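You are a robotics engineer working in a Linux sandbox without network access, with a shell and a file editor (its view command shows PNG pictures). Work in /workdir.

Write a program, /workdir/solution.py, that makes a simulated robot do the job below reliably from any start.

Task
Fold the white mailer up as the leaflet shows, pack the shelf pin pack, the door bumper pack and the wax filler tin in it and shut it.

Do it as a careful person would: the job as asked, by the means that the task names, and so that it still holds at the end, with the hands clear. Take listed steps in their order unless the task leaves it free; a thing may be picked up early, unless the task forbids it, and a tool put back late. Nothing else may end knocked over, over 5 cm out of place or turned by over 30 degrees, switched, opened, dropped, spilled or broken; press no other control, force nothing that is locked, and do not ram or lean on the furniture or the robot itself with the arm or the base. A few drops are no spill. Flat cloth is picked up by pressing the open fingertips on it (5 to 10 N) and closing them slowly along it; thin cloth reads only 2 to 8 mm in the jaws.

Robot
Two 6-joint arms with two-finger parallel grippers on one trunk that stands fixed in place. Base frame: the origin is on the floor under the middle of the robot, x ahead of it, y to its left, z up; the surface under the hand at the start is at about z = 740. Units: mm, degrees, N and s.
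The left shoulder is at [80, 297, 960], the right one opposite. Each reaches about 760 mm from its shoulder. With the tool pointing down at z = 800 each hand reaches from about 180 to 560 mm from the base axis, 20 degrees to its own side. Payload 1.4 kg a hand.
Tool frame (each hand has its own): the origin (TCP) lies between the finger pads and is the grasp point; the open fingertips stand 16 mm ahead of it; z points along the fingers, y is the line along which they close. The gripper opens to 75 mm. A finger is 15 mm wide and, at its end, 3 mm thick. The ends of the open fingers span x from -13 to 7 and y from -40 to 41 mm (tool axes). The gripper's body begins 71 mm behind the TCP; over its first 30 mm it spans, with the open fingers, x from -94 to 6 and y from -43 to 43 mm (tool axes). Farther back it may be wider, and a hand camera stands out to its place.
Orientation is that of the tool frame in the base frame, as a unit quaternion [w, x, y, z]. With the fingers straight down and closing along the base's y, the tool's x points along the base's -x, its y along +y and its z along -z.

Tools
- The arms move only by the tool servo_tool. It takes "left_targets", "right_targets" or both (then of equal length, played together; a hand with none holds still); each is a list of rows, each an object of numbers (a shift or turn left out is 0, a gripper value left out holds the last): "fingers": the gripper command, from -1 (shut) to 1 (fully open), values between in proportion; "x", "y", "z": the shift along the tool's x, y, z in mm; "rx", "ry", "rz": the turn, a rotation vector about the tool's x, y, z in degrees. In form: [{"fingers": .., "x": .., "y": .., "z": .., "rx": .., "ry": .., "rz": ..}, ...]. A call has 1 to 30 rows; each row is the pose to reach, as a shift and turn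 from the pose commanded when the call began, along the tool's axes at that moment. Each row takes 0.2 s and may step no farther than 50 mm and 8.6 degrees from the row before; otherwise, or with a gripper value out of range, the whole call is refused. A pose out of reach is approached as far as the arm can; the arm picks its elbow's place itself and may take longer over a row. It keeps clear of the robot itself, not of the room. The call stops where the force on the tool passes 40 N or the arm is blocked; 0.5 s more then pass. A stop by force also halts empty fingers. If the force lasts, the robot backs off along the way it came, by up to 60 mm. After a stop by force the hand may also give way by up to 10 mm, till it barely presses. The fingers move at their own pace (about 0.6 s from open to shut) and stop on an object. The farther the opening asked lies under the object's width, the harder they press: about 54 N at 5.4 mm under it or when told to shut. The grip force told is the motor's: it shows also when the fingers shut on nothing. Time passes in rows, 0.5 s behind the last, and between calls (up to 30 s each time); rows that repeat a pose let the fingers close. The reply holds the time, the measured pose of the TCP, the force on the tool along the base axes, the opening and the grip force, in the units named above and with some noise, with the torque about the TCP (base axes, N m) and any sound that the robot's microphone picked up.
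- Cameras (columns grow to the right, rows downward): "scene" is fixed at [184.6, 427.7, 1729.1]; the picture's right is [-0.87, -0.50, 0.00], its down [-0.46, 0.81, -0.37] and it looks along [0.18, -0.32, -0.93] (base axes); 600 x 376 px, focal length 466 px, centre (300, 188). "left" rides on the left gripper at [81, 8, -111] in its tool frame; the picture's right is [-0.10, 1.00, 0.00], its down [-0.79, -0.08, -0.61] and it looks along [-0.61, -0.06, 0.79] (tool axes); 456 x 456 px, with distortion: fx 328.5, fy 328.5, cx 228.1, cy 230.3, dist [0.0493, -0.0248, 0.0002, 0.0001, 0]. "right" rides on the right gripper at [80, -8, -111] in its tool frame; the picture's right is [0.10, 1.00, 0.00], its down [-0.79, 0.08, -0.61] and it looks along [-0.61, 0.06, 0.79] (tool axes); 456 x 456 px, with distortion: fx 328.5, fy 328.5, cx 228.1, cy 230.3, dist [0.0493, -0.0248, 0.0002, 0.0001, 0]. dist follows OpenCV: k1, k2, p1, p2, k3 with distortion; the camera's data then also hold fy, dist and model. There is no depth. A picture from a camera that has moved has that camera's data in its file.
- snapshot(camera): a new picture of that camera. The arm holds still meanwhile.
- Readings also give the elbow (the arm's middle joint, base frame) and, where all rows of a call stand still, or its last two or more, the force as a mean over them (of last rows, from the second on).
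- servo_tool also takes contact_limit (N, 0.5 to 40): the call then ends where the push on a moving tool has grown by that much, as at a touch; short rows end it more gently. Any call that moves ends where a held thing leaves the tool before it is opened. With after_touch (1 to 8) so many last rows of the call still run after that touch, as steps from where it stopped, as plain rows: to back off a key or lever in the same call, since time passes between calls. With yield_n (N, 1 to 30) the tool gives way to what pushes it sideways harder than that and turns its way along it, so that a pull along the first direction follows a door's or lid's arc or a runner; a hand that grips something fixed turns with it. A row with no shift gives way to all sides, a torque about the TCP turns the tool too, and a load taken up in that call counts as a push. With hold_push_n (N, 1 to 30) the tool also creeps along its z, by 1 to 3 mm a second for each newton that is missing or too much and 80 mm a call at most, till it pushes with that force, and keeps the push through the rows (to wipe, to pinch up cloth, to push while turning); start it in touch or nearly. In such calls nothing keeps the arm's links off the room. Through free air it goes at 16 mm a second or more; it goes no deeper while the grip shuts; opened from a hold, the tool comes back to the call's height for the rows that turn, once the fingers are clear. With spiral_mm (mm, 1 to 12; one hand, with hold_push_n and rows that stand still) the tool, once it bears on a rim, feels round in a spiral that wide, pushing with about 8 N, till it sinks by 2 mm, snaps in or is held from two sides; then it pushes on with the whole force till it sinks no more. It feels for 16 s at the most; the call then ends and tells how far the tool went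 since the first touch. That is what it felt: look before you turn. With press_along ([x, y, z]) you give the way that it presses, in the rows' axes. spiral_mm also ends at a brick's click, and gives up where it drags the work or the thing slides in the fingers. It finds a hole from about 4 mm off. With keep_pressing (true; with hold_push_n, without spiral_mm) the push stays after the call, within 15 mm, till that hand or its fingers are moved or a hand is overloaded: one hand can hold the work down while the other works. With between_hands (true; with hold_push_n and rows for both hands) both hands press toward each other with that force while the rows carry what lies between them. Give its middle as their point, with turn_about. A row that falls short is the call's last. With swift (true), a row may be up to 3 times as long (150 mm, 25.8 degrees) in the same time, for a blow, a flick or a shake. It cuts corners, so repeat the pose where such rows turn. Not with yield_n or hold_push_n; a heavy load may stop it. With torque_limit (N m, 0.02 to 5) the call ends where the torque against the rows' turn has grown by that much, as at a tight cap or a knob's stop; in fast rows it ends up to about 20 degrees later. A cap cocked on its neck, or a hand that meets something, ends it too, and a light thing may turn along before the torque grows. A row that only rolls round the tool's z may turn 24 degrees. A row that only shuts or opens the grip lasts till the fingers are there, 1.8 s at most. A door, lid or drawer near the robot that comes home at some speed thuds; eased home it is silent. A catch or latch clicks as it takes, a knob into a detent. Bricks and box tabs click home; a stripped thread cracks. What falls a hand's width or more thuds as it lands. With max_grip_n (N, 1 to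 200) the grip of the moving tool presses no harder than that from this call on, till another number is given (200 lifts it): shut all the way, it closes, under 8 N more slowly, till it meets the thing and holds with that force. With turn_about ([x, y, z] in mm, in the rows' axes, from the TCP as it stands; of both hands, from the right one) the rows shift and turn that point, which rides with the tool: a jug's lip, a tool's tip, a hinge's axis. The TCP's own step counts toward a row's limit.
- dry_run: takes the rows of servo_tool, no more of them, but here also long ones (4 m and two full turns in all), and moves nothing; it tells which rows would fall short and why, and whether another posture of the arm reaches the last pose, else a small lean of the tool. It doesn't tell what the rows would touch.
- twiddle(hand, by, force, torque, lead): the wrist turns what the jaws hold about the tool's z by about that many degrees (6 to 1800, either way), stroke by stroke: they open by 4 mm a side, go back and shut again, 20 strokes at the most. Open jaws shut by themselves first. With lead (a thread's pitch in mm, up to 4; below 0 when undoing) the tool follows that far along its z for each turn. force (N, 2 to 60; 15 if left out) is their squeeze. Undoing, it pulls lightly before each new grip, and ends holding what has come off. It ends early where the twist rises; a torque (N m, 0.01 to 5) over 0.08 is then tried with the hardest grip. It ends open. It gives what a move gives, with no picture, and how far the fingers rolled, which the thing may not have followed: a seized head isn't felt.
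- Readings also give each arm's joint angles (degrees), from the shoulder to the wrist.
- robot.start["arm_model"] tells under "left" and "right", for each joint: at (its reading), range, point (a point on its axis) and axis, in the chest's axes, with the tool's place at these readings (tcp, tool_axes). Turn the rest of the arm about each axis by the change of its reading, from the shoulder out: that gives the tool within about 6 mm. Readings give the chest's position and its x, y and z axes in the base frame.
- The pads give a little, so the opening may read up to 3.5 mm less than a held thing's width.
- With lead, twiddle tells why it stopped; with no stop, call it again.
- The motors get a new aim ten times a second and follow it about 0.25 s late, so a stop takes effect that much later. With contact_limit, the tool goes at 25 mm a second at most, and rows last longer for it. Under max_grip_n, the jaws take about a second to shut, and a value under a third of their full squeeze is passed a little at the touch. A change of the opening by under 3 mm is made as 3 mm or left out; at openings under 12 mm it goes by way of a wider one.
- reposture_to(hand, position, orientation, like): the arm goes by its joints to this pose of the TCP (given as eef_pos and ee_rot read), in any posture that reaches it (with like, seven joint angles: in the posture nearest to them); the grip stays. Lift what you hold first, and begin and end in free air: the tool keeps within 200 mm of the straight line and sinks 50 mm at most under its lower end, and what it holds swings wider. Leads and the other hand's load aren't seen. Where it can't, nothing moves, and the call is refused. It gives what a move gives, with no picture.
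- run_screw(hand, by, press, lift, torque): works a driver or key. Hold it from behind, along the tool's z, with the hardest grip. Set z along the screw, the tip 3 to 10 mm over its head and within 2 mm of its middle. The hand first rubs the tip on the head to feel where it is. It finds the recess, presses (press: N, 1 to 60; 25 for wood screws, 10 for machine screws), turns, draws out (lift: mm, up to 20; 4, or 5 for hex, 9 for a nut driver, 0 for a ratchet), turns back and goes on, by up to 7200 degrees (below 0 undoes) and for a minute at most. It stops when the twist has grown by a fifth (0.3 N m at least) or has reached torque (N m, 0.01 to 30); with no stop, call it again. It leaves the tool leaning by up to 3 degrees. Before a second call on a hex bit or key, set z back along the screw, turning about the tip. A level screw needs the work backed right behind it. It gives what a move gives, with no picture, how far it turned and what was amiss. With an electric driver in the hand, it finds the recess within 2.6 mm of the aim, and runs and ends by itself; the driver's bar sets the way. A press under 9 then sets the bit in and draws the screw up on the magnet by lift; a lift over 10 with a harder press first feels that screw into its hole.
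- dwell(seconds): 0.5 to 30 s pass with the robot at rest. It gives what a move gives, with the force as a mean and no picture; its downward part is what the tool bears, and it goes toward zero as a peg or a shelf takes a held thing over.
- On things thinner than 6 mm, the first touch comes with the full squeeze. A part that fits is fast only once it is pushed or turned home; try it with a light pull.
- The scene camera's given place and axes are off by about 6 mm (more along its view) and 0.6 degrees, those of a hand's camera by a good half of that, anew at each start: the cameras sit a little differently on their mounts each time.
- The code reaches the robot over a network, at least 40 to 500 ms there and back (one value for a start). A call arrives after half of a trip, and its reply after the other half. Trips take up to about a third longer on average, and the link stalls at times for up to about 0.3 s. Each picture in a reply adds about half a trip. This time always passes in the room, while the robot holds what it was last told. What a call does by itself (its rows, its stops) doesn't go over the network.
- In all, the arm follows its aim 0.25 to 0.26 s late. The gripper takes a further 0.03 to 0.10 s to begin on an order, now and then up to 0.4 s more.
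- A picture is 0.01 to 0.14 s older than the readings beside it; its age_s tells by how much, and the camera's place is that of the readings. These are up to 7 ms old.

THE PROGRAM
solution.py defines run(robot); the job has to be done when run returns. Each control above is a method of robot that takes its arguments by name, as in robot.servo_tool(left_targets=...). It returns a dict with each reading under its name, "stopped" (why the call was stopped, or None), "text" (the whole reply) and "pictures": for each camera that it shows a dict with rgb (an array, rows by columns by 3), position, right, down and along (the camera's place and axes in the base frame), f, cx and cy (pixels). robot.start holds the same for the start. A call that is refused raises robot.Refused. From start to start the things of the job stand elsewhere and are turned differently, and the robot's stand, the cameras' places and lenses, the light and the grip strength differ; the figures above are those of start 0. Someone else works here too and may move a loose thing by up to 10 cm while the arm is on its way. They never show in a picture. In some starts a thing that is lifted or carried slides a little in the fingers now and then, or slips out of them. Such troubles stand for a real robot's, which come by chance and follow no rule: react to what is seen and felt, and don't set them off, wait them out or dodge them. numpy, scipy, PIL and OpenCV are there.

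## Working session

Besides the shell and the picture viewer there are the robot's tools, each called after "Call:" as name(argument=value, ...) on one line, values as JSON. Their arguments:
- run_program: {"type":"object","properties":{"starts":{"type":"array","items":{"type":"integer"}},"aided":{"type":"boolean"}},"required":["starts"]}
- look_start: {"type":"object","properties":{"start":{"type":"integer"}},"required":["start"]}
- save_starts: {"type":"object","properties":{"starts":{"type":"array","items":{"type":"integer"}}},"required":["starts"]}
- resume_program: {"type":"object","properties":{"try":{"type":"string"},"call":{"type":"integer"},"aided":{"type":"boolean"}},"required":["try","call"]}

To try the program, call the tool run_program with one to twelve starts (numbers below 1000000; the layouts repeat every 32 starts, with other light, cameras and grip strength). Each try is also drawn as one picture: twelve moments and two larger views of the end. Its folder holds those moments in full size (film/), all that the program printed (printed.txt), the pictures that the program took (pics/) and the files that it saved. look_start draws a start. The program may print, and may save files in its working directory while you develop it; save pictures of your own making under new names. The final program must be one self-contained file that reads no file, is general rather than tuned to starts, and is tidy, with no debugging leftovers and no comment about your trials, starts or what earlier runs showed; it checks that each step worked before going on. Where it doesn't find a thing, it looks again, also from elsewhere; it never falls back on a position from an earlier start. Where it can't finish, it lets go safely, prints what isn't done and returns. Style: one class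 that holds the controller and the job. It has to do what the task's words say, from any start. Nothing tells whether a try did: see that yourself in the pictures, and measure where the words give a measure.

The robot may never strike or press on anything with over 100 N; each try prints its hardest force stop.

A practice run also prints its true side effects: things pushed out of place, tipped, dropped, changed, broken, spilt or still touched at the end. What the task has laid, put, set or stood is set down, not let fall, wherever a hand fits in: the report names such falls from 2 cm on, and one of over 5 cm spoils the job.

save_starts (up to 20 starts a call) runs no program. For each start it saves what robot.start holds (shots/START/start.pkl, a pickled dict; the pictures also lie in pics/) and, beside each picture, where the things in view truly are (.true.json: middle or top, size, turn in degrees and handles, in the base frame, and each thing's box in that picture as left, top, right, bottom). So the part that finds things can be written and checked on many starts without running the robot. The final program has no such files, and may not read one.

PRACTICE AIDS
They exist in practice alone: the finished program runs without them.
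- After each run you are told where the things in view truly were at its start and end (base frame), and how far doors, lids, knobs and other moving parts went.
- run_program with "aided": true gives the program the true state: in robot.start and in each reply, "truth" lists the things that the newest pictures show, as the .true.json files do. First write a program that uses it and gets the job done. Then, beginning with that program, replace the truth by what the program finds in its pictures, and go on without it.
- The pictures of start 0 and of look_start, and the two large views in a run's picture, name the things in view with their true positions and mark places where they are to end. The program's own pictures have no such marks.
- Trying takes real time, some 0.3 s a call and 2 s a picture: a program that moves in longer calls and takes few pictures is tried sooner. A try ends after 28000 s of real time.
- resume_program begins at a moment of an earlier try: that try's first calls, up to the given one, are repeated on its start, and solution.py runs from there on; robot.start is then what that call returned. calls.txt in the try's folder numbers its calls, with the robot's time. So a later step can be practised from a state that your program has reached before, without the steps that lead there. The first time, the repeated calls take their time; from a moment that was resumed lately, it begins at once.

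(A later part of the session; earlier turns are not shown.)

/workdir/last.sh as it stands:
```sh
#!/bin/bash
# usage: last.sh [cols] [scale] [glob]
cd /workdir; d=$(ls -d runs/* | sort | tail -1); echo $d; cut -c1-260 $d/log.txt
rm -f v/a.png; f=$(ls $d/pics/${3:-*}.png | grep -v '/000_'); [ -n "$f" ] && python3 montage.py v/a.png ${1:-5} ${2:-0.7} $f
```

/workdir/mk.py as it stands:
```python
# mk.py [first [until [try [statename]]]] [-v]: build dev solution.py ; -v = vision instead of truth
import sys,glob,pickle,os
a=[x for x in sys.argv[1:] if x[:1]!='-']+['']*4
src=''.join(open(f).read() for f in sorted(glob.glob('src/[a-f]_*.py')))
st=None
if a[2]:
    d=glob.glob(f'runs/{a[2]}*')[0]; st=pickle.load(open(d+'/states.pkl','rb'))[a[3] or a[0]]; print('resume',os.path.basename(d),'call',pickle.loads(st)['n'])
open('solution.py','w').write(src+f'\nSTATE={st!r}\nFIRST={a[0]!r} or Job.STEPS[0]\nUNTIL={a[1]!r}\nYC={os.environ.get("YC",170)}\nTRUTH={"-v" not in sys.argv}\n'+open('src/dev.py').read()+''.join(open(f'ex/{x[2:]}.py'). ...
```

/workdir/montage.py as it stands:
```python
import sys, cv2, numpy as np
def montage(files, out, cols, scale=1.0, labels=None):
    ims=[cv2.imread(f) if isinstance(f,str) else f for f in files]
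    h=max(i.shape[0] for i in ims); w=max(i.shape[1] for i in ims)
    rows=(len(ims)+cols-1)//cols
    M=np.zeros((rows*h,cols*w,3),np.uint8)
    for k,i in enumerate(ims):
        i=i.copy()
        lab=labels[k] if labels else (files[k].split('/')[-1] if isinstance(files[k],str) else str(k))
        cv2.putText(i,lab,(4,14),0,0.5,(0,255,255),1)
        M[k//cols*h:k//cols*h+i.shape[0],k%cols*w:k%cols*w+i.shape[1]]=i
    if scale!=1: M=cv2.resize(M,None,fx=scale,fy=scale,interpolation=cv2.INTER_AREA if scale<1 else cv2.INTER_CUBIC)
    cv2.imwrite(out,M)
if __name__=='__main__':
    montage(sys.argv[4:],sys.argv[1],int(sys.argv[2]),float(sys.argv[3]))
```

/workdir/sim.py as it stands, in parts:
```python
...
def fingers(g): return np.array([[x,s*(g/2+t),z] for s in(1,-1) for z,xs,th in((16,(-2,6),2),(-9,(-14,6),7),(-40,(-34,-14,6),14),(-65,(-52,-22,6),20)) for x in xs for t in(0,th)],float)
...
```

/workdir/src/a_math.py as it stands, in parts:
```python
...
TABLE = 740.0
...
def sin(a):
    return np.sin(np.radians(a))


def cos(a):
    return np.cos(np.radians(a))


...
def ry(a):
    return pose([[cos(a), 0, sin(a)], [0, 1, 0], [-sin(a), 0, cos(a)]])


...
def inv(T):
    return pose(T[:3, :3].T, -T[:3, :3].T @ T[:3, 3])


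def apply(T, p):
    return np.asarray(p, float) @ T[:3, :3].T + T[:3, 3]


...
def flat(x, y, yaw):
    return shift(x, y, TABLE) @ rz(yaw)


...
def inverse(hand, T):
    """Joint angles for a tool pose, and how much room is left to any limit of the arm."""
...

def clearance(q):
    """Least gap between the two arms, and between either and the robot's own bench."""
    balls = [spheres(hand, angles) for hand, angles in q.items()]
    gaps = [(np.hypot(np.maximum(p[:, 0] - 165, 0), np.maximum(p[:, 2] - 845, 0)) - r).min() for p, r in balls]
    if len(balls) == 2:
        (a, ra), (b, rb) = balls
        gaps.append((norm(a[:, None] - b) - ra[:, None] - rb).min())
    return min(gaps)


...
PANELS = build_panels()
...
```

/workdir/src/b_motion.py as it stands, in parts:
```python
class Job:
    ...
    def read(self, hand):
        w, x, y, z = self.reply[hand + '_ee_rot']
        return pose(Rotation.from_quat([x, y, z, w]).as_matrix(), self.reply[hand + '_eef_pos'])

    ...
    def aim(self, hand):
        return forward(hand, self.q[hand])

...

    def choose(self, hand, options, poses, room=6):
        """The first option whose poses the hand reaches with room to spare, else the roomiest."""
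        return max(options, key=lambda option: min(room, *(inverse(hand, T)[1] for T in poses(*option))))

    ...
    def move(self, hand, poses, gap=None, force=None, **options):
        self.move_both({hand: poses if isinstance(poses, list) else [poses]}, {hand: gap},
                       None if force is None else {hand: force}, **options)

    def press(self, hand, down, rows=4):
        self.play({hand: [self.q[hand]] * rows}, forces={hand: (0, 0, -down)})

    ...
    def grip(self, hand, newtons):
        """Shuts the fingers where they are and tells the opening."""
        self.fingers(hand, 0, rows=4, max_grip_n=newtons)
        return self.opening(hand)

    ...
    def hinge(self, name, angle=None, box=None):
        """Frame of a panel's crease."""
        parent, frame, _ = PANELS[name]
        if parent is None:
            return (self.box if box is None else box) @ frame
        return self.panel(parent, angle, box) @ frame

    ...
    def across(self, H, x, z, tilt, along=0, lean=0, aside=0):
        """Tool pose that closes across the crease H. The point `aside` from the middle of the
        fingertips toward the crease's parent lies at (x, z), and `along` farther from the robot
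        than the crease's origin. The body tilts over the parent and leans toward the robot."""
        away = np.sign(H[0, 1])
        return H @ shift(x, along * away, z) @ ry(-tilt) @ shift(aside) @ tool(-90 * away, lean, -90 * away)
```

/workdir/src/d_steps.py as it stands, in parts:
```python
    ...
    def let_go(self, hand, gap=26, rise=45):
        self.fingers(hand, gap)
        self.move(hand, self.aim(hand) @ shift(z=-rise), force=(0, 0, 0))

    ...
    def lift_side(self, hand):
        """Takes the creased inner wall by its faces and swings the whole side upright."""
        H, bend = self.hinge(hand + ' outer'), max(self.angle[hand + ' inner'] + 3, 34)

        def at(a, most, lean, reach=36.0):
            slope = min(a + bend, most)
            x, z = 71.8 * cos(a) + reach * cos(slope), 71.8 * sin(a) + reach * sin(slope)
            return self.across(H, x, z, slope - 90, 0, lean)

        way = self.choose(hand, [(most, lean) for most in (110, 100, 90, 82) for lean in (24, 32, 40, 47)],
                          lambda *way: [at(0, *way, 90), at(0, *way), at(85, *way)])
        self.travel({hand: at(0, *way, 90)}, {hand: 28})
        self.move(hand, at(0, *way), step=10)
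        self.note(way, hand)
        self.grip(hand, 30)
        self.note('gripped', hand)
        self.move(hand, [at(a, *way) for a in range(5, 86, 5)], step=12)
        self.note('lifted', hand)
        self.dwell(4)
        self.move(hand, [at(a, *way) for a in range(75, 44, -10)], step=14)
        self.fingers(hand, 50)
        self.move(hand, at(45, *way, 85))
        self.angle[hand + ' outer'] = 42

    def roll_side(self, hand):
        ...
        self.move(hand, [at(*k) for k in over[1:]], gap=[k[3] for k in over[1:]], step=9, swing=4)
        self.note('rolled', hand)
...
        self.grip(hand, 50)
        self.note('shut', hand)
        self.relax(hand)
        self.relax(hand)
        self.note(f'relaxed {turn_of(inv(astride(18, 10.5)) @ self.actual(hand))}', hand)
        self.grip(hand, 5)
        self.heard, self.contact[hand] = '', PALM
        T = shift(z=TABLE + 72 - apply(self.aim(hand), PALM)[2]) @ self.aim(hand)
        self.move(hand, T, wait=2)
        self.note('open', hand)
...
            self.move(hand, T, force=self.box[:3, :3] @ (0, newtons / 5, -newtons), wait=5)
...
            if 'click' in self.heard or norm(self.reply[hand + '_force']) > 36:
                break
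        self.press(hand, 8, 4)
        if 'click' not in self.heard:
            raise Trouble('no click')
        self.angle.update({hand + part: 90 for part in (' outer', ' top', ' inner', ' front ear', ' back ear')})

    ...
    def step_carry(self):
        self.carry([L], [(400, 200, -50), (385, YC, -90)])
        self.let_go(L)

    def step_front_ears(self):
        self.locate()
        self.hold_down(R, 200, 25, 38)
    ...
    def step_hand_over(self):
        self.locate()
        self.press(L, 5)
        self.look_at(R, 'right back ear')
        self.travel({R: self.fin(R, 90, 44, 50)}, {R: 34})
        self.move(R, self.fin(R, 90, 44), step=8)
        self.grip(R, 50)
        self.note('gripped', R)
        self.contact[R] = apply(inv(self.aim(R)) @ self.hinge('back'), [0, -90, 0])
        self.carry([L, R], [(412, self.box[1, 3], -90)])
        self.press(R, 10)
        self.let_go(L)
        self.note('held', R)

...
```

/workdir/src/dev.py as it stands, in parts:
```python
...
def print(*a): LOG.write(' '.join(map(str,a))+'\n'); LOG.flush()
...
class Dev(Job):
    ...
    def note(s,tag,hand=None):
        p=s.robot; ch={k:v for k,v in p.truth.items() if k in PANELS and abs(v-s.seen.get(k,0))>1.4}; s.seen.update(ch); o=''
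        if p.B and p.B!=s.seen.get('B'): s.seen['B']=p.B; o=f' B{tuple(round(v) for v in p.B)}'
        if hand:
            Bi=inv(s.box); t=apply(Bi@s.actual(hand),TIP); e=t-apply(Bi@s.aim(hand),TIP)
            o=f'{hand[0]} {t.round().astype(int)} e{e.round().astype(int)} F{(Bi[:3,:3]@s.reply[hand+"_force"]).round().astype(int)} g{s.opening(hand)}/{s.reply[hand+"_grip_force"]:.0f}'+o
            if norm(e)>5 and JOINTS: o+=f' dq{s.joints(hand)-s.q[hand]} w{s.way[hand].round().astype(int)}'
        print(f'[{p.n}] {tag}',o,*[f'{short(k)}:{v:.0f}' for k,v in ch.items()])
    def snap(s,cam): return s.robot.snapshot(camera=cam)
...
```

```bash
cd /workdir; python3 - <<'E'
s=open('src/a_math.py').read()
s=s.replace('''def clearance(q):''','''def headroom(T):
    """How high the gripper's body and its camera stay over the table."""
    corners = [(x, y, -71) for x in (-94, 6) for y in (-43, 43)] + [(102, y, z) for y in (-29, 29) for z in (-99, -129)]
    return apply(T, corners)[:, 2].min() - TABLE


def clearance(q):''')
open('src/a_math.py','w').write(s)
E
cat > /tmp/t.py <<'E'
import glob
exec(''.join(open(f).read() for f in sorted(glob.glob('/workdir/src/[a-d]_*.py'))))
j=Job.__new__(Job); j.angle=dict.fromkeys(PANELS,0.)
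for hand in (R,L):
  print(hand)
  for yc in (100,150,200,250,300):
    o=[]
    for xc in (360,385,412,440):
        j.box=flat(xc,yc,-90); H=j.hinge(hand+' outer'); bend=34
        def at(a, most, lean, reach=36.0):
            slope = min(a + bend, most)
            x, z = 71.8 * cos(a) + reach * cos(slope), 71.8 * sin(a) + reach * sin(slope)
            return j.across(H, x, z, slope - 90, 0, lean)
        best=max((min(6,*[inverse(hand,T)[1] for T in (at(0,m,l,90),at(0,m,l),at(top,m,l))],headroom(at(0,m,l))-18),top,m,-l) for top in(85,75,65) for m in (110,100,90,82) for l in (16,24,32,40,47))
        o.append(f'{best[0]:.0f} top{best[1]} m{best[2]} l{-best[3]}'.ljust(20))
    print(yc,*o)
E
python3 /tmp/t.py
```

```text
right
100 6 top85 m110 l16     6 top85 m110 l16     6 top85 m110 l24     6 top85 m100 l16    
150 6 top85 m100 l16     6 top85 m100 l16     6 top85 m100 l24     6 top85 m90 l16     
200 6 top85 m90 l16      6 top85 m90 l16      6 top85 m90 l24      6 top85 m82 l24     
250 6 top85 m82 l16      6 top85 m82 l24      6 top85 m82 l24      6 top65 m82 l24     
300 6 top65 m82 l24      5 top65 m82 l24      5 top65 m82 l32      1 top65 m82 l32     
left
100 6 top85 m110 l16     6 top85 m110 l16     6 top85 m110 l16     6 top85 m110 l16    
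150 6 top85 m110 l16     6 top85 m110 l16     6 top85 m110 l16     6 top85 m110 l16    
200 6 top85 m110 l16     6 top85 m110 l16     6 top85 m110 l16     6 top85 m110 l24    
250 6 top85 m110 l24     6 top85 m110 l24     5 top85 m110 l32     5 top85 m110 l32    
300 1 top85 m110 l32     1 top85 m110 l32     -0 top85 m110 l32    -6 top85 m110 l32   
```

```bash
cd /workdir; python3 - <<'E'
s=open('src/b_motion.py').read()
s=s.replace('''    def choose(self, hand, options, poses, room=6):
        """The first option whose poses the hand reaches with room to spare, else the roomiest."""
        return max(options, key=lambda option: min(room, *(inverse(hand, T)[1] for T in poses(*option))))''','''    def choose(self, hand, options, poses, room=6, over=0):
        """The first option whose poses the hand reaches with room to spare and with its body
        that much over the table, else the roomiest."""
        return max(options, key=lambda option: min(
            room, *(min(inverse(hand, T)[1], headroom(T) - over) for T in poses(*option))))''')
open('src/b_motion.py','w').write(s)
s=open('src/d_steps.py').read()
s=s.replace('''        way = self.choose(hand, [(most, lean) for most in (110, 100, 90, 82) for lean in (24, 32, 40, 47)],
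                          lambda *way: [at(0, *way, 90), at(0, *way), at(85, *way)])''','''        way = self.choose(hand, [(most, lean) for most in (104, 96, 89, 82) for lean in (24, 18, 30)],
                          lambda *way: [at(0, *way, 90), at(0, *way), at(85, *way)], over=18)''')
open('src/d_steps.py','w').write(s)
E
python3 mk.py back '' 038; python3 sim.py
```

```text
resume 038_start18 call 212
back         clear 78; room 8; table 27; panel 10;
hand_over    clear 42; room 20; table 28; panel 0 (carry:526 r right wing body);
left_lift    clear 51; room 18; table 30; panel 7 (lift_side:603 l tuck body);
left_roll    clear 44; room 27; table 21; panel 1 (roll_side:628 l left inner body);
right_lift   clear 68; room 14; table 21; panel 5 (press:349 l left outer body);
right_roll   clear 35; room 35; table 21; panel 1 (roll_side:628 r right inner body);
ok calls 92 time 149
```

Call:
resume_program(try="038_start18", call=212, aided=true)

```text
start 18: the program ran to its end; ended at 622 s after 61 calls; force stops 0; side effects: wj mailer right back ear is still touched; wj mailer left side is still touched; wj mailer left inner is still touched; wj mailer left roll is still touched; picture: runs/043_start18/film.png
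truly, at the start (base frame, mm): white mailer middle [444.0, 116.0, 741.0], turned -90.0 degrees; shelf pin pack middle [561.0, -162.0, 749.0], turned 156.0 degrees; white mailer inside top [448.0, 116.0, 743.0], turned -90.0 degrees; door bumper pack middle [611.0, -77.0, 748.0], turned -87.0 degrees; wax filler tin middle [370.0, -177.0, 749.0], turned -148.0 degrees; white mailer front wall middle [351.0, 116.0, 741.0], turned to 0.0 degrees (shut 90.0, open 0.0); white mailer left front ear middle [352.0, 234.0, 741.0], turned to -0.0 degrees (shut 90.0, open 0.0); white mailer right front ear middle [351.0, -1.0, 741.0], turned to -0.0 degrees (shut 90.0, open 0.0); white mailer right inner wall middle [443.0, -81.0, 741.0], turned to 0.0 degrees (shut 90.0, open 0.0); white mailer right wall top middle [443.0, -46.0, 741.0], turned to 0.0 degrees (shut 90.0, open 0.0); white mailer right outer wall middle [444.0, -10.0, 741.0], turned to 0.0 degrees (shut 90.0, open 0.0); white mailer left outer wall middle [445.0, 242.0, 741.0], turned to 0.0 degrees (shut 90.0, open 0.0); white mailer left wall top middle [445.0, 278.0, 741.0], turned to 0.0 degrees (shut 90.0, open 0.0); black liner middle [500.0, -235.0, 747.0], turned 0.0 degrees; white mailer left inner wall middle [446.0, 313.0, 741.0], turned to 0.0 degrees (shut 90.0, open 0.0); white mailer back wall middle [539.0, 115.0, 741.0], turned to -0.0 degrees (shut 90.0, open 0.0)
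truly, at the end (base frame, mm): white mailer middle [418.0, 194.0, 741.0], turned -94.0 degrees; shelf pin pack middle [561.0, -162.0, 749.0], turned 156.0 degrees; white mailer inside top [422.0, 193.0, 743.0], turned -94.0 degrees; door bumper pack middle [611.0, -77.0, 748.0], turned -87.0 degrees; wax filler tin middle [370.0, -177.0, 749.0], turned -148.0 degrees; white mailer left back ear middle [458.0, 281.0, 772.0], turned to 89.6 degrees (shut 90.0, open 0.0); white mailer right back ear middle [445.0, 100.0, 772.0], turned to 86.2 degrees (shut 90.0, open 0.0); white mailer left inner wall middle [425.0, 280.0, 777.0], turned to 110.8 degrees (shut 90.0, open 0.0); white mailer left outer wall middle [426.0, 287.0, 774.0], turned to 90.0 degrees (shut 90.0, open 0.0); white mailer left wall top middle [425.0, 283.0, 808.0], turned to 69.2 degrees (shut 90.0, open 0.0); white mailer left front ear middle [391.0, 286.0, 773.0], turned to 89.6 degrees (shut 90.0, open 0.0); white mailer right outer wall middle [409.0, 68.0, 742.0], turned to 0.4 degrees (shut 90.0, open 0.0); white mailer right front ear middle [377.0, 107.0, 773.0], turned to 91.2 degrees (shut 90.0, open 0.0); white mailer right wall top middle [406.0, 32.0, 742.0], turned to 0.2 degrees (shut 90.0, open 0.0); white mailer right lid wing middle [470.0, 83.0, 867.0], turned to 0.0 degrees (shut 90.0, open 0.0); white mailer back wall middle [479.0, 189.0, 774.0], turned to 91.3 degrees (shut 90.0, open 0.0)
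truly, parts that move: white mailer front wall turns from 90 (shut) to 0 (open) degrees: 0 at the start, 0 to 90.1 on the way, 89.7 at the end; white mailer left front ear turns from 90 (shut) to 0 (open) degrees: -0 at the start, -0 to 90.2 on the way, 89.6 at the end; white mailer right front ear turns from 90 (shut) to 0 (open) degrees: -0 at the start, -0 to 91.5 on the way, 91.2 at the end; white mailer right inner wall turns from 90 (shut) to 0 (open) degrees: 0 at the start, 0 to 53.4 on the way, 22.8 at the end; white mailer right wall top turns from 90 (shut) to 0 (open) degrees: 0 at the start, -0.3 to 1.3 on the way, 0.2 at the end; white mailer right outer wall turns from 90 (shut) to 0 (open) degrees: 0 at the start, -0.8 to 1.2 on the way, 0.4 at the end; white mailer left outer wall turns from 90 (shut) to 0 (open) degrees: 0 at the start, -0.1 to 90.5 on the way, 90 at the end; white mailer left wall top turns from 90 (shut) to 0 (open) degrees: 0 at the start, -0.4 to 69.3 on the way, 69.2 at the end
```

```bash
cd /workdir; ./last.sh 4 0.8 '[23][09]*right'
```

```text
runs/043_start18
== back [212] t=493
[213] locate  B(384, 184, -92, 0)
[219] at 0.0 82 l [-94  90  26] e[-3 -1 -1] F[0 2 1] g30.3/0 B(386, 188, -92, 0)
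[220] gripped l [-93  89  24] e[-2 -3 -3] F[ 0 -3  1] g2.2/53
[221] raised l [-93  49  37] e[-2 -3 -3] F[0 1 2] g2.2/53 B(382, 189, -91, 1) back:61 lbe:89
[226] look back (model 31)  B(381, 189, -91, 0) back:28
[228] at 28.5 50 l [-92  76  40] e[-1  0  1] F[0 1 0] g30.0/0
[229] gripped l [-91  76  40] e[0 0 1] F[1 3 2] g2.2/53
[230] raised l [-90  32  30] e[ 1 -2 -1] F[ 0 -2  6] g2.2/53 B(381, 190, -90, 0) back:91
== hand_over [230] t=534
[231] locate 
[233] look right back ear (model 88) 
[237] gripped r [90 37 31] e[ 1  2 -1] F[ 4 -1  1] g2.2/53 rbe:91
[241] held r [92 34 28] e[ 3 -1 -4] F[ 2 -2 13] g2.2/53 B(413, 190, -91, 0) rbe:89
== left_lift [241] t=552
[242] locate 
[243] look left inner (model 22) 
[246] (104, 24) l [-195   -3   19] e[ 0 -3 -3] F[-3  1 -2] g29.2/0
[247] gripped l [-192   -3   22] e[ 3 -3  1] F[-1  0 -1] g2.2/32 B(413, 191, -91, 0) lt:3 li:31
[248] lifted l [-97  -3 106] e[-6 -3 -2] F[-3 -2 -1] g2.2/32 B(412, 190, -91, 0) lfe:89 lo:77 li:25 lw:-1
== left_roll [252] t=579
[253] look left outer (model 42)  B(414, 191, -92, 0) lfe:87 lo:41
[254] look left inner (model 22) 
[257] rolled l [-80  29  32] e[1 5 4] F[0 1 4] g30.0/1 lfe:90 lo:90 lt:11 li:138 lbe:90 lw:-3
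[259] shut l [-90  30  27] e[0 6 9] F[ 2 -3  9] g8.1/52 B(415, 192, -92, 0) lt:56 li:123
[261] relaxed [ 0.2 -3.  -0.1] l [-90  32  28] e[0 0 0] F[1 1 1] g8.1/52
[263] open l [-90  38  27] e[0 7 8] F[ 1 -1  6] g9.2/6 B(418, 194, -94, 0) lt:58 li:121 rbe:86
[264] 12 err 55 l [-90  38  23] e[0 6 4] F[ 0 -1  8] g8.9/6 lt:60
[265] 20 err 81 l [-90  37  21] e[0 5 2] F[ 0 -3 18] g8.9/6 li:119
[266] 25 err 97 l [-89  36  20] e[1 4 2] F[ 1 -1 20] g8.9/6 lt:62
[267] 29 err 110 l [-89  36  19] e[1 4 1] F[ 0 -4 23] g8.9/6 li:117
[268] 32 err 114 l [-89  31  14] e[ 1 -1 -4] F[ 2 -2 25] g9.2/6 lt:65 li:115
[269] 35 err 126 l [-89  32  14] e[ 1  0 -4] F[ 0 -5 27] g9.2/6 lt:67 li:113
[270] 38 err 134 l [-89  31  14] e[ 1 -1 -5] F[ 1 -6 31] g9.2/7
[271] 41 err 144 l [-89  30  13] e[ 1 -2 -6] F[ 1 -5 31] g9.2/7 lt:69 li:111
  File roll_side:648 < step_left_roll:734 < run:882
Trouble('no click')
[273] last ls: cannot access 'runs/043_start18/pics/[23][09]*right.png': No such file or directory
```

```bash
cd /workdir
python3 - <<'E'
s=open('src/d_steps.py').read()
s=s.replace('''        self.grip(hand, 5)
        self.heard''','''        self.fingers(hand, 15)
        self.heard''')
s=s.replace('''        self.note('open', hand)
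        for newtons in (12, 20, 25, 29, 32, 35, 38, 41):
            self.move(hand, T, force''','''        self.note('open', hand)
        for newtons in (12, 20, 25, 29, 32, 35, 38, 41):
            self.move(hand, T, gap=9.8, force''')
open('src/d_steps.py','w').write(s)
E
grep -n -A26 "self.note('rolled'" src/d_steps.py; python3 mk.py left_roll '' 043; python3 sim.py | tail -1
```

```text
201:        self.note('rolled', hand)
202-        self.move(hand, astride(16, 10.5), gap=[10], step=3, wait=2, force=(0, 0, -3), max_grip_n=50)
203-        self.grip(hand, 50)
204-        self.note('shut', hand)
205-        self.relax(hand)
206-        self.relax(hand)
207-        self.note(f'relaxed {turn_of(inv(astride(18, 10.5)) @ self.actual(hand))}', hand)
208-        self.fingers(hand, 15)
209-        self.heard, self.contact[hand] = '', PALM
210-        T = shift(z=TABLE + 72 - apply(self.aim(hand), PALM)[2]) @ self.aim(hand)
211-        self.move(hand, T, wait=2)
212-        self.note('open', hand)
213-        for newtons in (12, 20, 25, 29, 32, 35, 38, 41):
214-            self.move(hand, T, gap=9.8, force=self.box[:3, :3] @ (0, newtons / 5, -newtons), wait=5)
215-            self.note(f'{newtons} err {norm(self.read(hand)[:3, 3] - self.sent[hand][:3, 3]):.0f}', hand)
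216-            if 'click' in self.heard or norm(self.reply[hand + '_force']) > 36:
217-                break
218-        self.press(hand, 8, 4)
219-        if 'click' not in self.heard:
220-            raise Trouble('no click')
221-        self.angle.update({hand + part: 90 for part in (' outer', ' top', ' inner', ' front ear', ' back ear')})
222-
223-    def fin(self, hand, a, slant, back=0.0):
224-        """Tool pose that holds the back ear on the hand's side while the back wall stands at `a`."""
225-        aside = SIGN[hand] * (90 + 26 * cos(self.angle[hand + ' back ear']))
226-        return self.hinge('back') @ ry(-a) @ shift(30, aside, 26) @ ry(90 - slant) @ tool(180) @ shift(z=-back)
227-
resume 043_start18 call 252
ok calls 51 time 84
```

Call:
resume_program(try="043_start18", call=252, aided=true)

```text
start 18: the program ran to its end; ended at 623 s after 22 calls; force stops 0; side effects: wj mailer right back ear is still touched; wj mailer left side is still touched; wj mailer left inner is still touched; wj mailer left roll is still touched; picture: runs/044_start18/film.png
truly, at the start (base frame, mm): white mailer middle [444.0, 116.0, 741.0], turned -90.0 degrees; shelf pin pack middle [561.0, -162.0, 749.0], turned 156.0 degrees; white mailer inside top [448.0, 116.0, 743.0], turned -90.0 degrees; door bumper pack middle [611.0, -77.0, 748.0], turned -87.0 degrees; wax filler tin middle [370.0, -177.0, 749.0], turned -148.0 degrees; white mailer front wall middle [351.0, 116.0, 741.0], turned to 0.0 degrees (shut 90.0, open 0.0); white mailer left front ear middle [352.0, 234.0, 741.0], turned to -0.0 degrees (shut 90.0, open 0.0); white mailer right front ear middle [351.0, -1.0, 741.0], turned to -0.0 degrees (shut 90.0, open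 0.0); white mailer right inner wall middle [443.0, -81.0, 741.0], turned to 0.0 degrees (shut 90.0, open 0.0); white mailer right wall top middle [443.0, -46.0, 741.0], turned to 0.0 degrees (shut 90.0, open 0.0); white mailer right outer wall middle [444.0, -10.0, 741.0], turned to 0.0 degrees (shut 90.0, open 0.0); white mailer left outer wall middle [445.0, 242.0, 741.0], turned to 0.0 degrees (shut 90.0, open 0.0); white mailer left wall top middle [445.0, 278.0, 741.0], turned to 0.0 degrees (shut 90.0, open 0.0); black liner middle [500.0, -235.0, 747.0], turned 0.0 degrees; white mailer left inner wall middle [446.0, 313.0, 741.0], turned to 0.0 degrees (shut 90.0, open 0.0); white mailer back wall middle [539.0, 115.0, 741.0], turned to -0.0 degrees (shut 90.0, open 0.0)
truly, at the end (base frame, mm): white mailer middle [416.0, 192.0, 741.0], turned -92.0 degrees; shelf pin pack middle [561.0, -162.0, 749.0], turned 156.0 degrees; white mailer inside top [420.0, 192.0, 743.0], turned -92.0 degrees; door bumper pack middle [611.0, -77.0, 748.0], turned -87.0 degrees; wax filler tin middle [370.0, -177.0, 749.0], turned -148.0 degrees; white mailer left back ear middle [453.0, 281.0, 772.0], turned to 89.6 degrees (shut 90.0, open 0.0); white mailer right back ear middle [446.0, 100.0, 772.0], turned to 88.0 degrees (shut 90.0, open 0.0); white mailer left outer wall middle [420.0, 285.0, 774.0], turned to 89.7 degrees (shut 90.0, open 0.0); white mailer left inner wall middle [419.0, 279.0, 776.0], turned to 101.5 degrees (shut 90.0, open 0.0); white mailer left wall top middle [420.0, 282.0, 807.0], turned to 78.8 degrees (shut 90.0, open 0.0); white mailer left front ear middle [385.0, 283.0, 773.0], turned to 89.6 degrees (shut 90.0, open 0.0); white mailer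 right front ear middle [378.0, 104.0, 773.0], turned to 91.2 degrees (shut 90.0, open 0.0); white mailer right outer wall middle [411.0, 66.0, 742.0], turned to 0.4 degrees (shut 90.0, open 0.0); white mailer right wall top middle [410.0, 30.0, 742.0], turned to 0.2 degrees (shut 90.0, open 0.0); white mailer right lid wing middle [472.0, 84.0, 867.0], turned to 0.0 degrees (shut 90.0, open 0.0); white mailer back wall middle [477.0, 190.0, 774.0], turned to 91.2 degrees (shut 90.0, open 0.0)
truly, parts that move: white mailer front wall turns from 90 (shut) to 0 (open) degrees: 0 at the start, 0 to 90 on the way, 89.7 at the end; white mailer left front ear turns from 90 (shut) to 0 (open) degrees: -0 at the start, -0 to 90.2 on the way, 89.6 at the end; white mailer right front ear turns from 90 (shut) to 0 (open) degrees: -0 at the start, -0 to 91.3 on the way, 91.2 at the end; white mailer right inner wall turns from 90 (shut) to 0 (open) degrees: 0 at the start, 0 to 22.9 on the way, 22.8 at the end; white mailer right wall top turns from 90 (shut) to 0 (open) degrees: 0 at the start, -0.2 to 0.2 on the way, 0.2 at the end; white mailer right outer wall turns from 90 (shut) to 0 (open) degrees: 0 at the start, 0 to 1.2 on the way, 0.4 at the end; white mailer left outer wall turns from 90 (shut) to 0 (open) degrees: 0 at the start, -0.1 to 90.5 on the way, 89.7 at the end; white mailer left wall top turns from 90 (shut) to 0 (open) degrees: 0 at the start, -0.4 to 78.8 on the way, 78.8 at the end
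```

```bash
cd /workdir; ./last.sh 4 0.8 '[23][09]*right'
```

```text
runs/044_start18
== left_roll [252] t=579
[253] look left outer (model 42)  B(414, 191, -92, 0)
[254] look left inner (model 22) 
[257] rolled l [-80  29  32] e[1 5 4] F[0 1 2] g30.0/1 lfe:90 lo:90 lt:11 li:138 lw:-3
[259] shut l [-90  30  26] e[0 6 9] F[ 1 -2  7] g8.1/35 B(415, 192, -92, 0) lt:57 li:122
[261] relaxed [ 0.2 -3.  -0.2] l [-90  32  27] e[0 0 0] F[1 0 2] g8.1/34
[263] open l [-88  33  22] e[2 1 4] F[ 0 -2  6] g15.5/1 lt:54 li:118
  [264] !! stopped in row 4 (left hand): the held thing left the tool; the commanded pose is now the measured one 
[265] 12 err 50 l [-89  33  21] e[1 2 2] F[ 1 -6 16] g9.2/2 B(416, 192, -92, 0) lt:61
[266] 20 err 77 l [-89  32  20] e[1 1 1] F[ 0 -5 21] g9.2/2 lt:65 li:114
[267] 25 err 91 l [-88  31  16] e[ 2 -1 -2] F[ 1 -5 26] g9.2/2 lt:69 li:111
[268] 29 err 103 l [-89  29  14] e[ 1 -2 -4] F[ 0 -6 26] g9.2/2
[269] 32 err 113 l [-89  29  14] e[ 1 -2 -5] F[ 1 -6 28] g9.2/2
[270] 35 err 122 l [-89  28  14] e[ 1 -3 -5] F[ 2 -7 31] g9.2/2 lt:70 li:110
[271] 38 err 130 l [-88  27  12] e[ 2 -5 -6] F[ 1 -6 33] g9.2/2
[272] 41 err 140 l [-88  26  12] e[ 2 -5 -7] F[ 1 -9 35] g9.2/3
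  File roll_side:648 < step_left_roll:734 < run:882
Trouble('no click')
[274] last  lt:79 li:102ls: cannot access 'runs/044_start18/pics/[23][09]*right.png': No such file or directory
```

```bash
cd /workdir
python3 - <<'E'
s=open('src/d_steps.py').read()
s=s.replace("""        self.press(R, 10)
        self.let_go(L)""","""        self.let_go(L)
        H = self.hinge('back')
        self.move(R, H @ ry(4) @ inv(H) @ self.aim(R), force=(0, 0, -10), wait=3)
        self.snap('scene')""")
s=s.replace("""        self.note('rolled', hand)
""","""        self.snap(R if hand == L else L)
        self.note('rolled', hand)
""")
open('src/d_steps.py','w').write(s)
s=open('src/dev.py').read()
s=s.replace("abs(v-s.seen.get(k,0))>1.4}","abs(v-s.seen.get(k,0))>(0.5 if k in('back','front') else 1.4)}")
open('src/dev.py','w').write(s)
E
python3 mk.py hand_over '' 043; python3 sim.py | tail -1
```

```text
resume 043_start18 call 230
ok calls 77 time 118
```

Call:
resume_program(try="043_start18", call=230, aided=true)

```text
start 18: the program ran to its end; ended at 687 s after 79 calls; force stops 0; side effects: wj mailer left side is still touched; wj mailer left inner is still touched; wj mailer left roll is still touched; picture: runs/045_start18/film.png
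truly, at the start (base frame, mm): white mailer middle [444.0, 116.0, 741.0], turned -90.0 degrees; shelf pin pack middle [561.0, -162.0, 749.0], turned 156.0 degrees; white mailer inside top [448.0, 116.0, 743.0], turned -90.0 degrees; door bumper pack middle [611.0, -77.0, 748.0], turned -87.0 degrees; wax filler tin middle [370.0, -177.0, 749.0], turned -148.0 degrees; white mailer front wall middle [351.0, 116.0, 741.0], turned to 0.0 degrees (shut 90.0, open 0.0); white mailer left front ear middle [352.0, 234.0, 741.0], turned to -0.0 degrees (shut 90.0, open 0.0); white mailer right front ear middle [351.0, -1.0, 741.0], turned to -0.0 degrees (shut 90.0, open 0.0); white mailer right inner wall middle [443.0, -81.0, 741.0], turned to 0.0 degrees (shut 90.0, open 0.0); white mailer right wall top middle [443.0, -46.0, 741.0], turned to 0.0 degrees (shut 90.0, open 0.0); white mailer right outer wall middle [444.0, -10.0, 741.0], turned to 0.0 degrees (shut 90.0, open 0.0); white mailer left outer wall middle [445.0, 242.0, 741.0], turned to 0.0 degrees (shut 90.0, open 0.0); white mailer left wall top middle [445.0, 278.0, 741.0], turned to 0.0 degrees (shut 90.0, open 0.0); black liner middle [500.0, -235.0, 747.0], turned 0.0 degrees; white mailer left inner wall middle [446.0, 313.0, 741.0], turned to 0.0 degrees (shut 90.0, open 0.0); white mailer back wall middle [539.0, 115.0, 741.0], turned to -0.0 degrees (shut 90.0, open 0.0)
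truly, at the end (base frame, mm): white mailer middle [386.0, 121.0, 742.0], turned -89.0 degrees; shelf pin pack middle [561.0, -162.0, 749.0], turned 156.0 degrees; door bumper pack middle [611.0, -77.0, 748.0], turned -87.0 degrees; wax filler tin middle [370.0, -177.0, 749.0], turned -148.0 degrees; white mailer left outer wall middle [385.0, 214.0, 774.0], turned to 89.7 degrees (shut 90.0, open 0.0); white mailer right wall top middle [387.0, 31.0, 807.0], turned to 80.2 degrees (shut 90.0, open 0.0); white mailer right front ear middle [353.0, 30.0, 773.0], turned to 89.6 degrees (shut 90.0, open 0.0); white mailer right inner wall middle [387.0, 34.0, 776.0], turned to 99.1 degrees (shut 90.0, open 0.0); white mailer right outer wall middle [387.0, 27.0, 774.0], turned to 89.6 degrees (shut 90.0, open 0.0); white mailer left wall top middle [385.0, 211.0, 807.0], turned to 80.3 degrees (shut 90.0, open 0.0); white mailer left front ear middle [351.0, 210.0, 773.0], turned to 89.6 degrees (shut 90.0, open 0.0); white mailer back wall middle [448.0, 121.0, 774.0], turned to 89.1 degrees (shut 90.0, open 0.0); white mailer front wall middle [324.0, 120.0, 774.0], turned to 89.8 degrees (shut 90.0, open 0.0); white mailer left lid wing middle [448.0, 228.0, 867.0], turned to 0.8 degrees (shut 90.0, open 0.0); white mailer right lid wing middle [451.0, 15.0, 867.0], turned to -0.1 degrees (shut 90.0, open 0.0); white mailer lid middle [449.0, 121.0, 866.0], turned to -0.2 degrees (shut 90.0, open 0.0)
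truly, parts that move: white mailer front wall turns from 90 (shut) to 0 (open) degrees: 0 at the start, 0 to 90 on the way, 89.8 at the end; white mailer left front ear turns from 90 (shut) to 0 (open) degrees: -0 at the start, -0 to 90.1 on the way, 89.6 at the end; white mailer right front ear turns from 90 (shut) to 0 (open) degrees: -0 at the start, -0 to 91.3 on the way, 89.6 at the end; white mailer right inner wall turns from 90 (shut) to 0 (open) degrees: 0 at the start, 0 to 138.1 on the way, 99.1 at the end; white mailer right wall top turns from 90 (shut) to 0 (open) degrees: 0 at the start, -0.2 to 80.7 on the way, 80.2 at the end; white mailer right outer wall turns from 90 (shut) to 0 (open) degrees: 0 at the start, 0 to 90.4 on the way, 89.6 at the end; white mailer left outer wall turns from 90 (shut) to 0 (open) degrees: 0 at the start, -0.1 to 90.4 on the way, 89.7 at the end; white mailer left wall top turns from 90 (shut) to 0 (open) degrees: 0 at the start, -0.4 to 80.4 on the way, 80.3 at the end
```

```bash
cd /workdir; ./last.sh 4 0.8 '[23]*right'
```

```text
runs/045_start18
== hand_over [230] t=534
[231] locate  B(381, 190, -90, 0)
[233] look right back ear (model 88) 
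[237] gripped r [90 38 30] e[ 1  3 -1] F[ 2 -1  0] g2.2/53 rbe:90
[242] held r [92 36 29] e[ 3 -1 -4] F[ 3 -2 10] g2.2/53 B(413, 191, -92, 0) back:88 lbe:90
== left_lift [242] t=553
[243] locate 
[244] look left inner (model 22) 
[247] (104, 24) l [-195   -2   19] e[ 0 -2 -3] F[-4  2 -2] g29.2/0
[248] gripped l [-191   -3   22] e[ 4 -3  1] F[-1 -1  0] g2.2/33 lt:3 li:31
[249] lifted l [-97  -2 107] e[-6 -2 -1] F[-1 -1 -1] g2.2/33 B(412, 191, -91, 1) lfe:89 lo:77 li:25
== left_roll [253] t=580
[254] look left outer (model 42)  B(414, 192, -92, 0) lfe:87 lo:41 rbe:89
[255] look left inner (model 22) 
[259] rolled l [-80  29  32] e[1 5 5] F[1 0 3] g29.2/0 lfe:90 lo:90 lt:10 li:139
  [260] !! stopped in row 7 (left hand): the held thing left the tool; the commanded pose is now the measured one 
[262] shut l [-90  27  20] e[0 3 3] F[1 0 3] g8.1/35 B(415, 192, -93, 0) lt:58 li:122
[264] relaxed [ 0.6 -1.5  0.1] l [-89  28  22] e[0 0 0] F[-1 -1 -1] g8.1/36
[266] open l [-88  28  20] e[2 0 3] F[ 0 -4  8] g15.5/1 B(415, 193, -93, 0) lt:53 li:120
[267] 12 err 47 l [-89  28  19] e[0 0 1] F[ 2 -4 16] g9.2/2 lt:59
[268] 20 err 73 l [-88  28  17] e[1 0 0] F[ 2 -6 22] g9.2/2 lt:72 li:108
  [269] !!  click, click
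[269] 25 err 87 l [-88  26  15] e[ 1 -2 -2] F[ 2 -5 26] g9.2/2 lt:80 li:100
== right_lift [273] t=618
[274] locate  rfe:86 rbe:84
[275] look right inner (model 23) 
[278] (96, 30) r [195  -4  18] e[ 0 -4 -4] F[1 0 2] g29.2/0
[279] gripped r [193  -3  18] e[-2 -3 -3] F[1 0 1] g2.2/33 B(415, 192, -93, 0) ri:30 rt:3
[280] lifted r [110  -4 105] e[14 -4 -3] F[ 6 -3 -1] g2.2/33 B(416, 192, -93, 0) rfe:88 ri:25 ro:71 rbe:88
== right_roll [286] t=647
[287] locate  B(384, 120, -90, 0) rt:1 ro:38
[288] look right outer (model 42) 
[289] look right inner (model 23) 
[293] rolled r [80 28 33] e[-1  4  6] F[-1  0  4] g29.6/1 rfe:90 ri:138 rt:10 ro:90 rbe:90
  [294] !! stopped in row 7 (right hand): the held thing left the tool; the commanded pose is now the measured one 
[296] shut r [90 27 22] e[0 3 5] F[ 0 -1  8] g8.1/38 B(385, 120, -90, 0) ri:122 rt:58
[298] relaxed [-0.1 -1.1 -0.6] r [89 28 24] e[0 0 0] F[ 2 -1  0] g8.1/38
[300] open r [87 28 20] e[-2  0  4] F[0 0 1] g14.4/0 rt:51
  [301] !! stopped in row 6 (right hand): the held thing left the tool; the commanded pose is now the measured one 
[302] 12 err 63 r [90 29 18] e[1 1 2] F[-1 -1 16] g9.6/2 B(386, 121, -89, 0) ri:119 rt:60
[303] 20 err 95 r [91 30 16] e[2 2 0] F[-1 -3 22] g9.6/2 ri:107 rt:73
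  [304] !!  click, click
[304] 25 err 113 r [92 29 14] e[ 3  1 -3] F[ 0 -5 26] g9.6/2 ri:100 rt:80 back:89
== end [308] t=686
[309] last 
```

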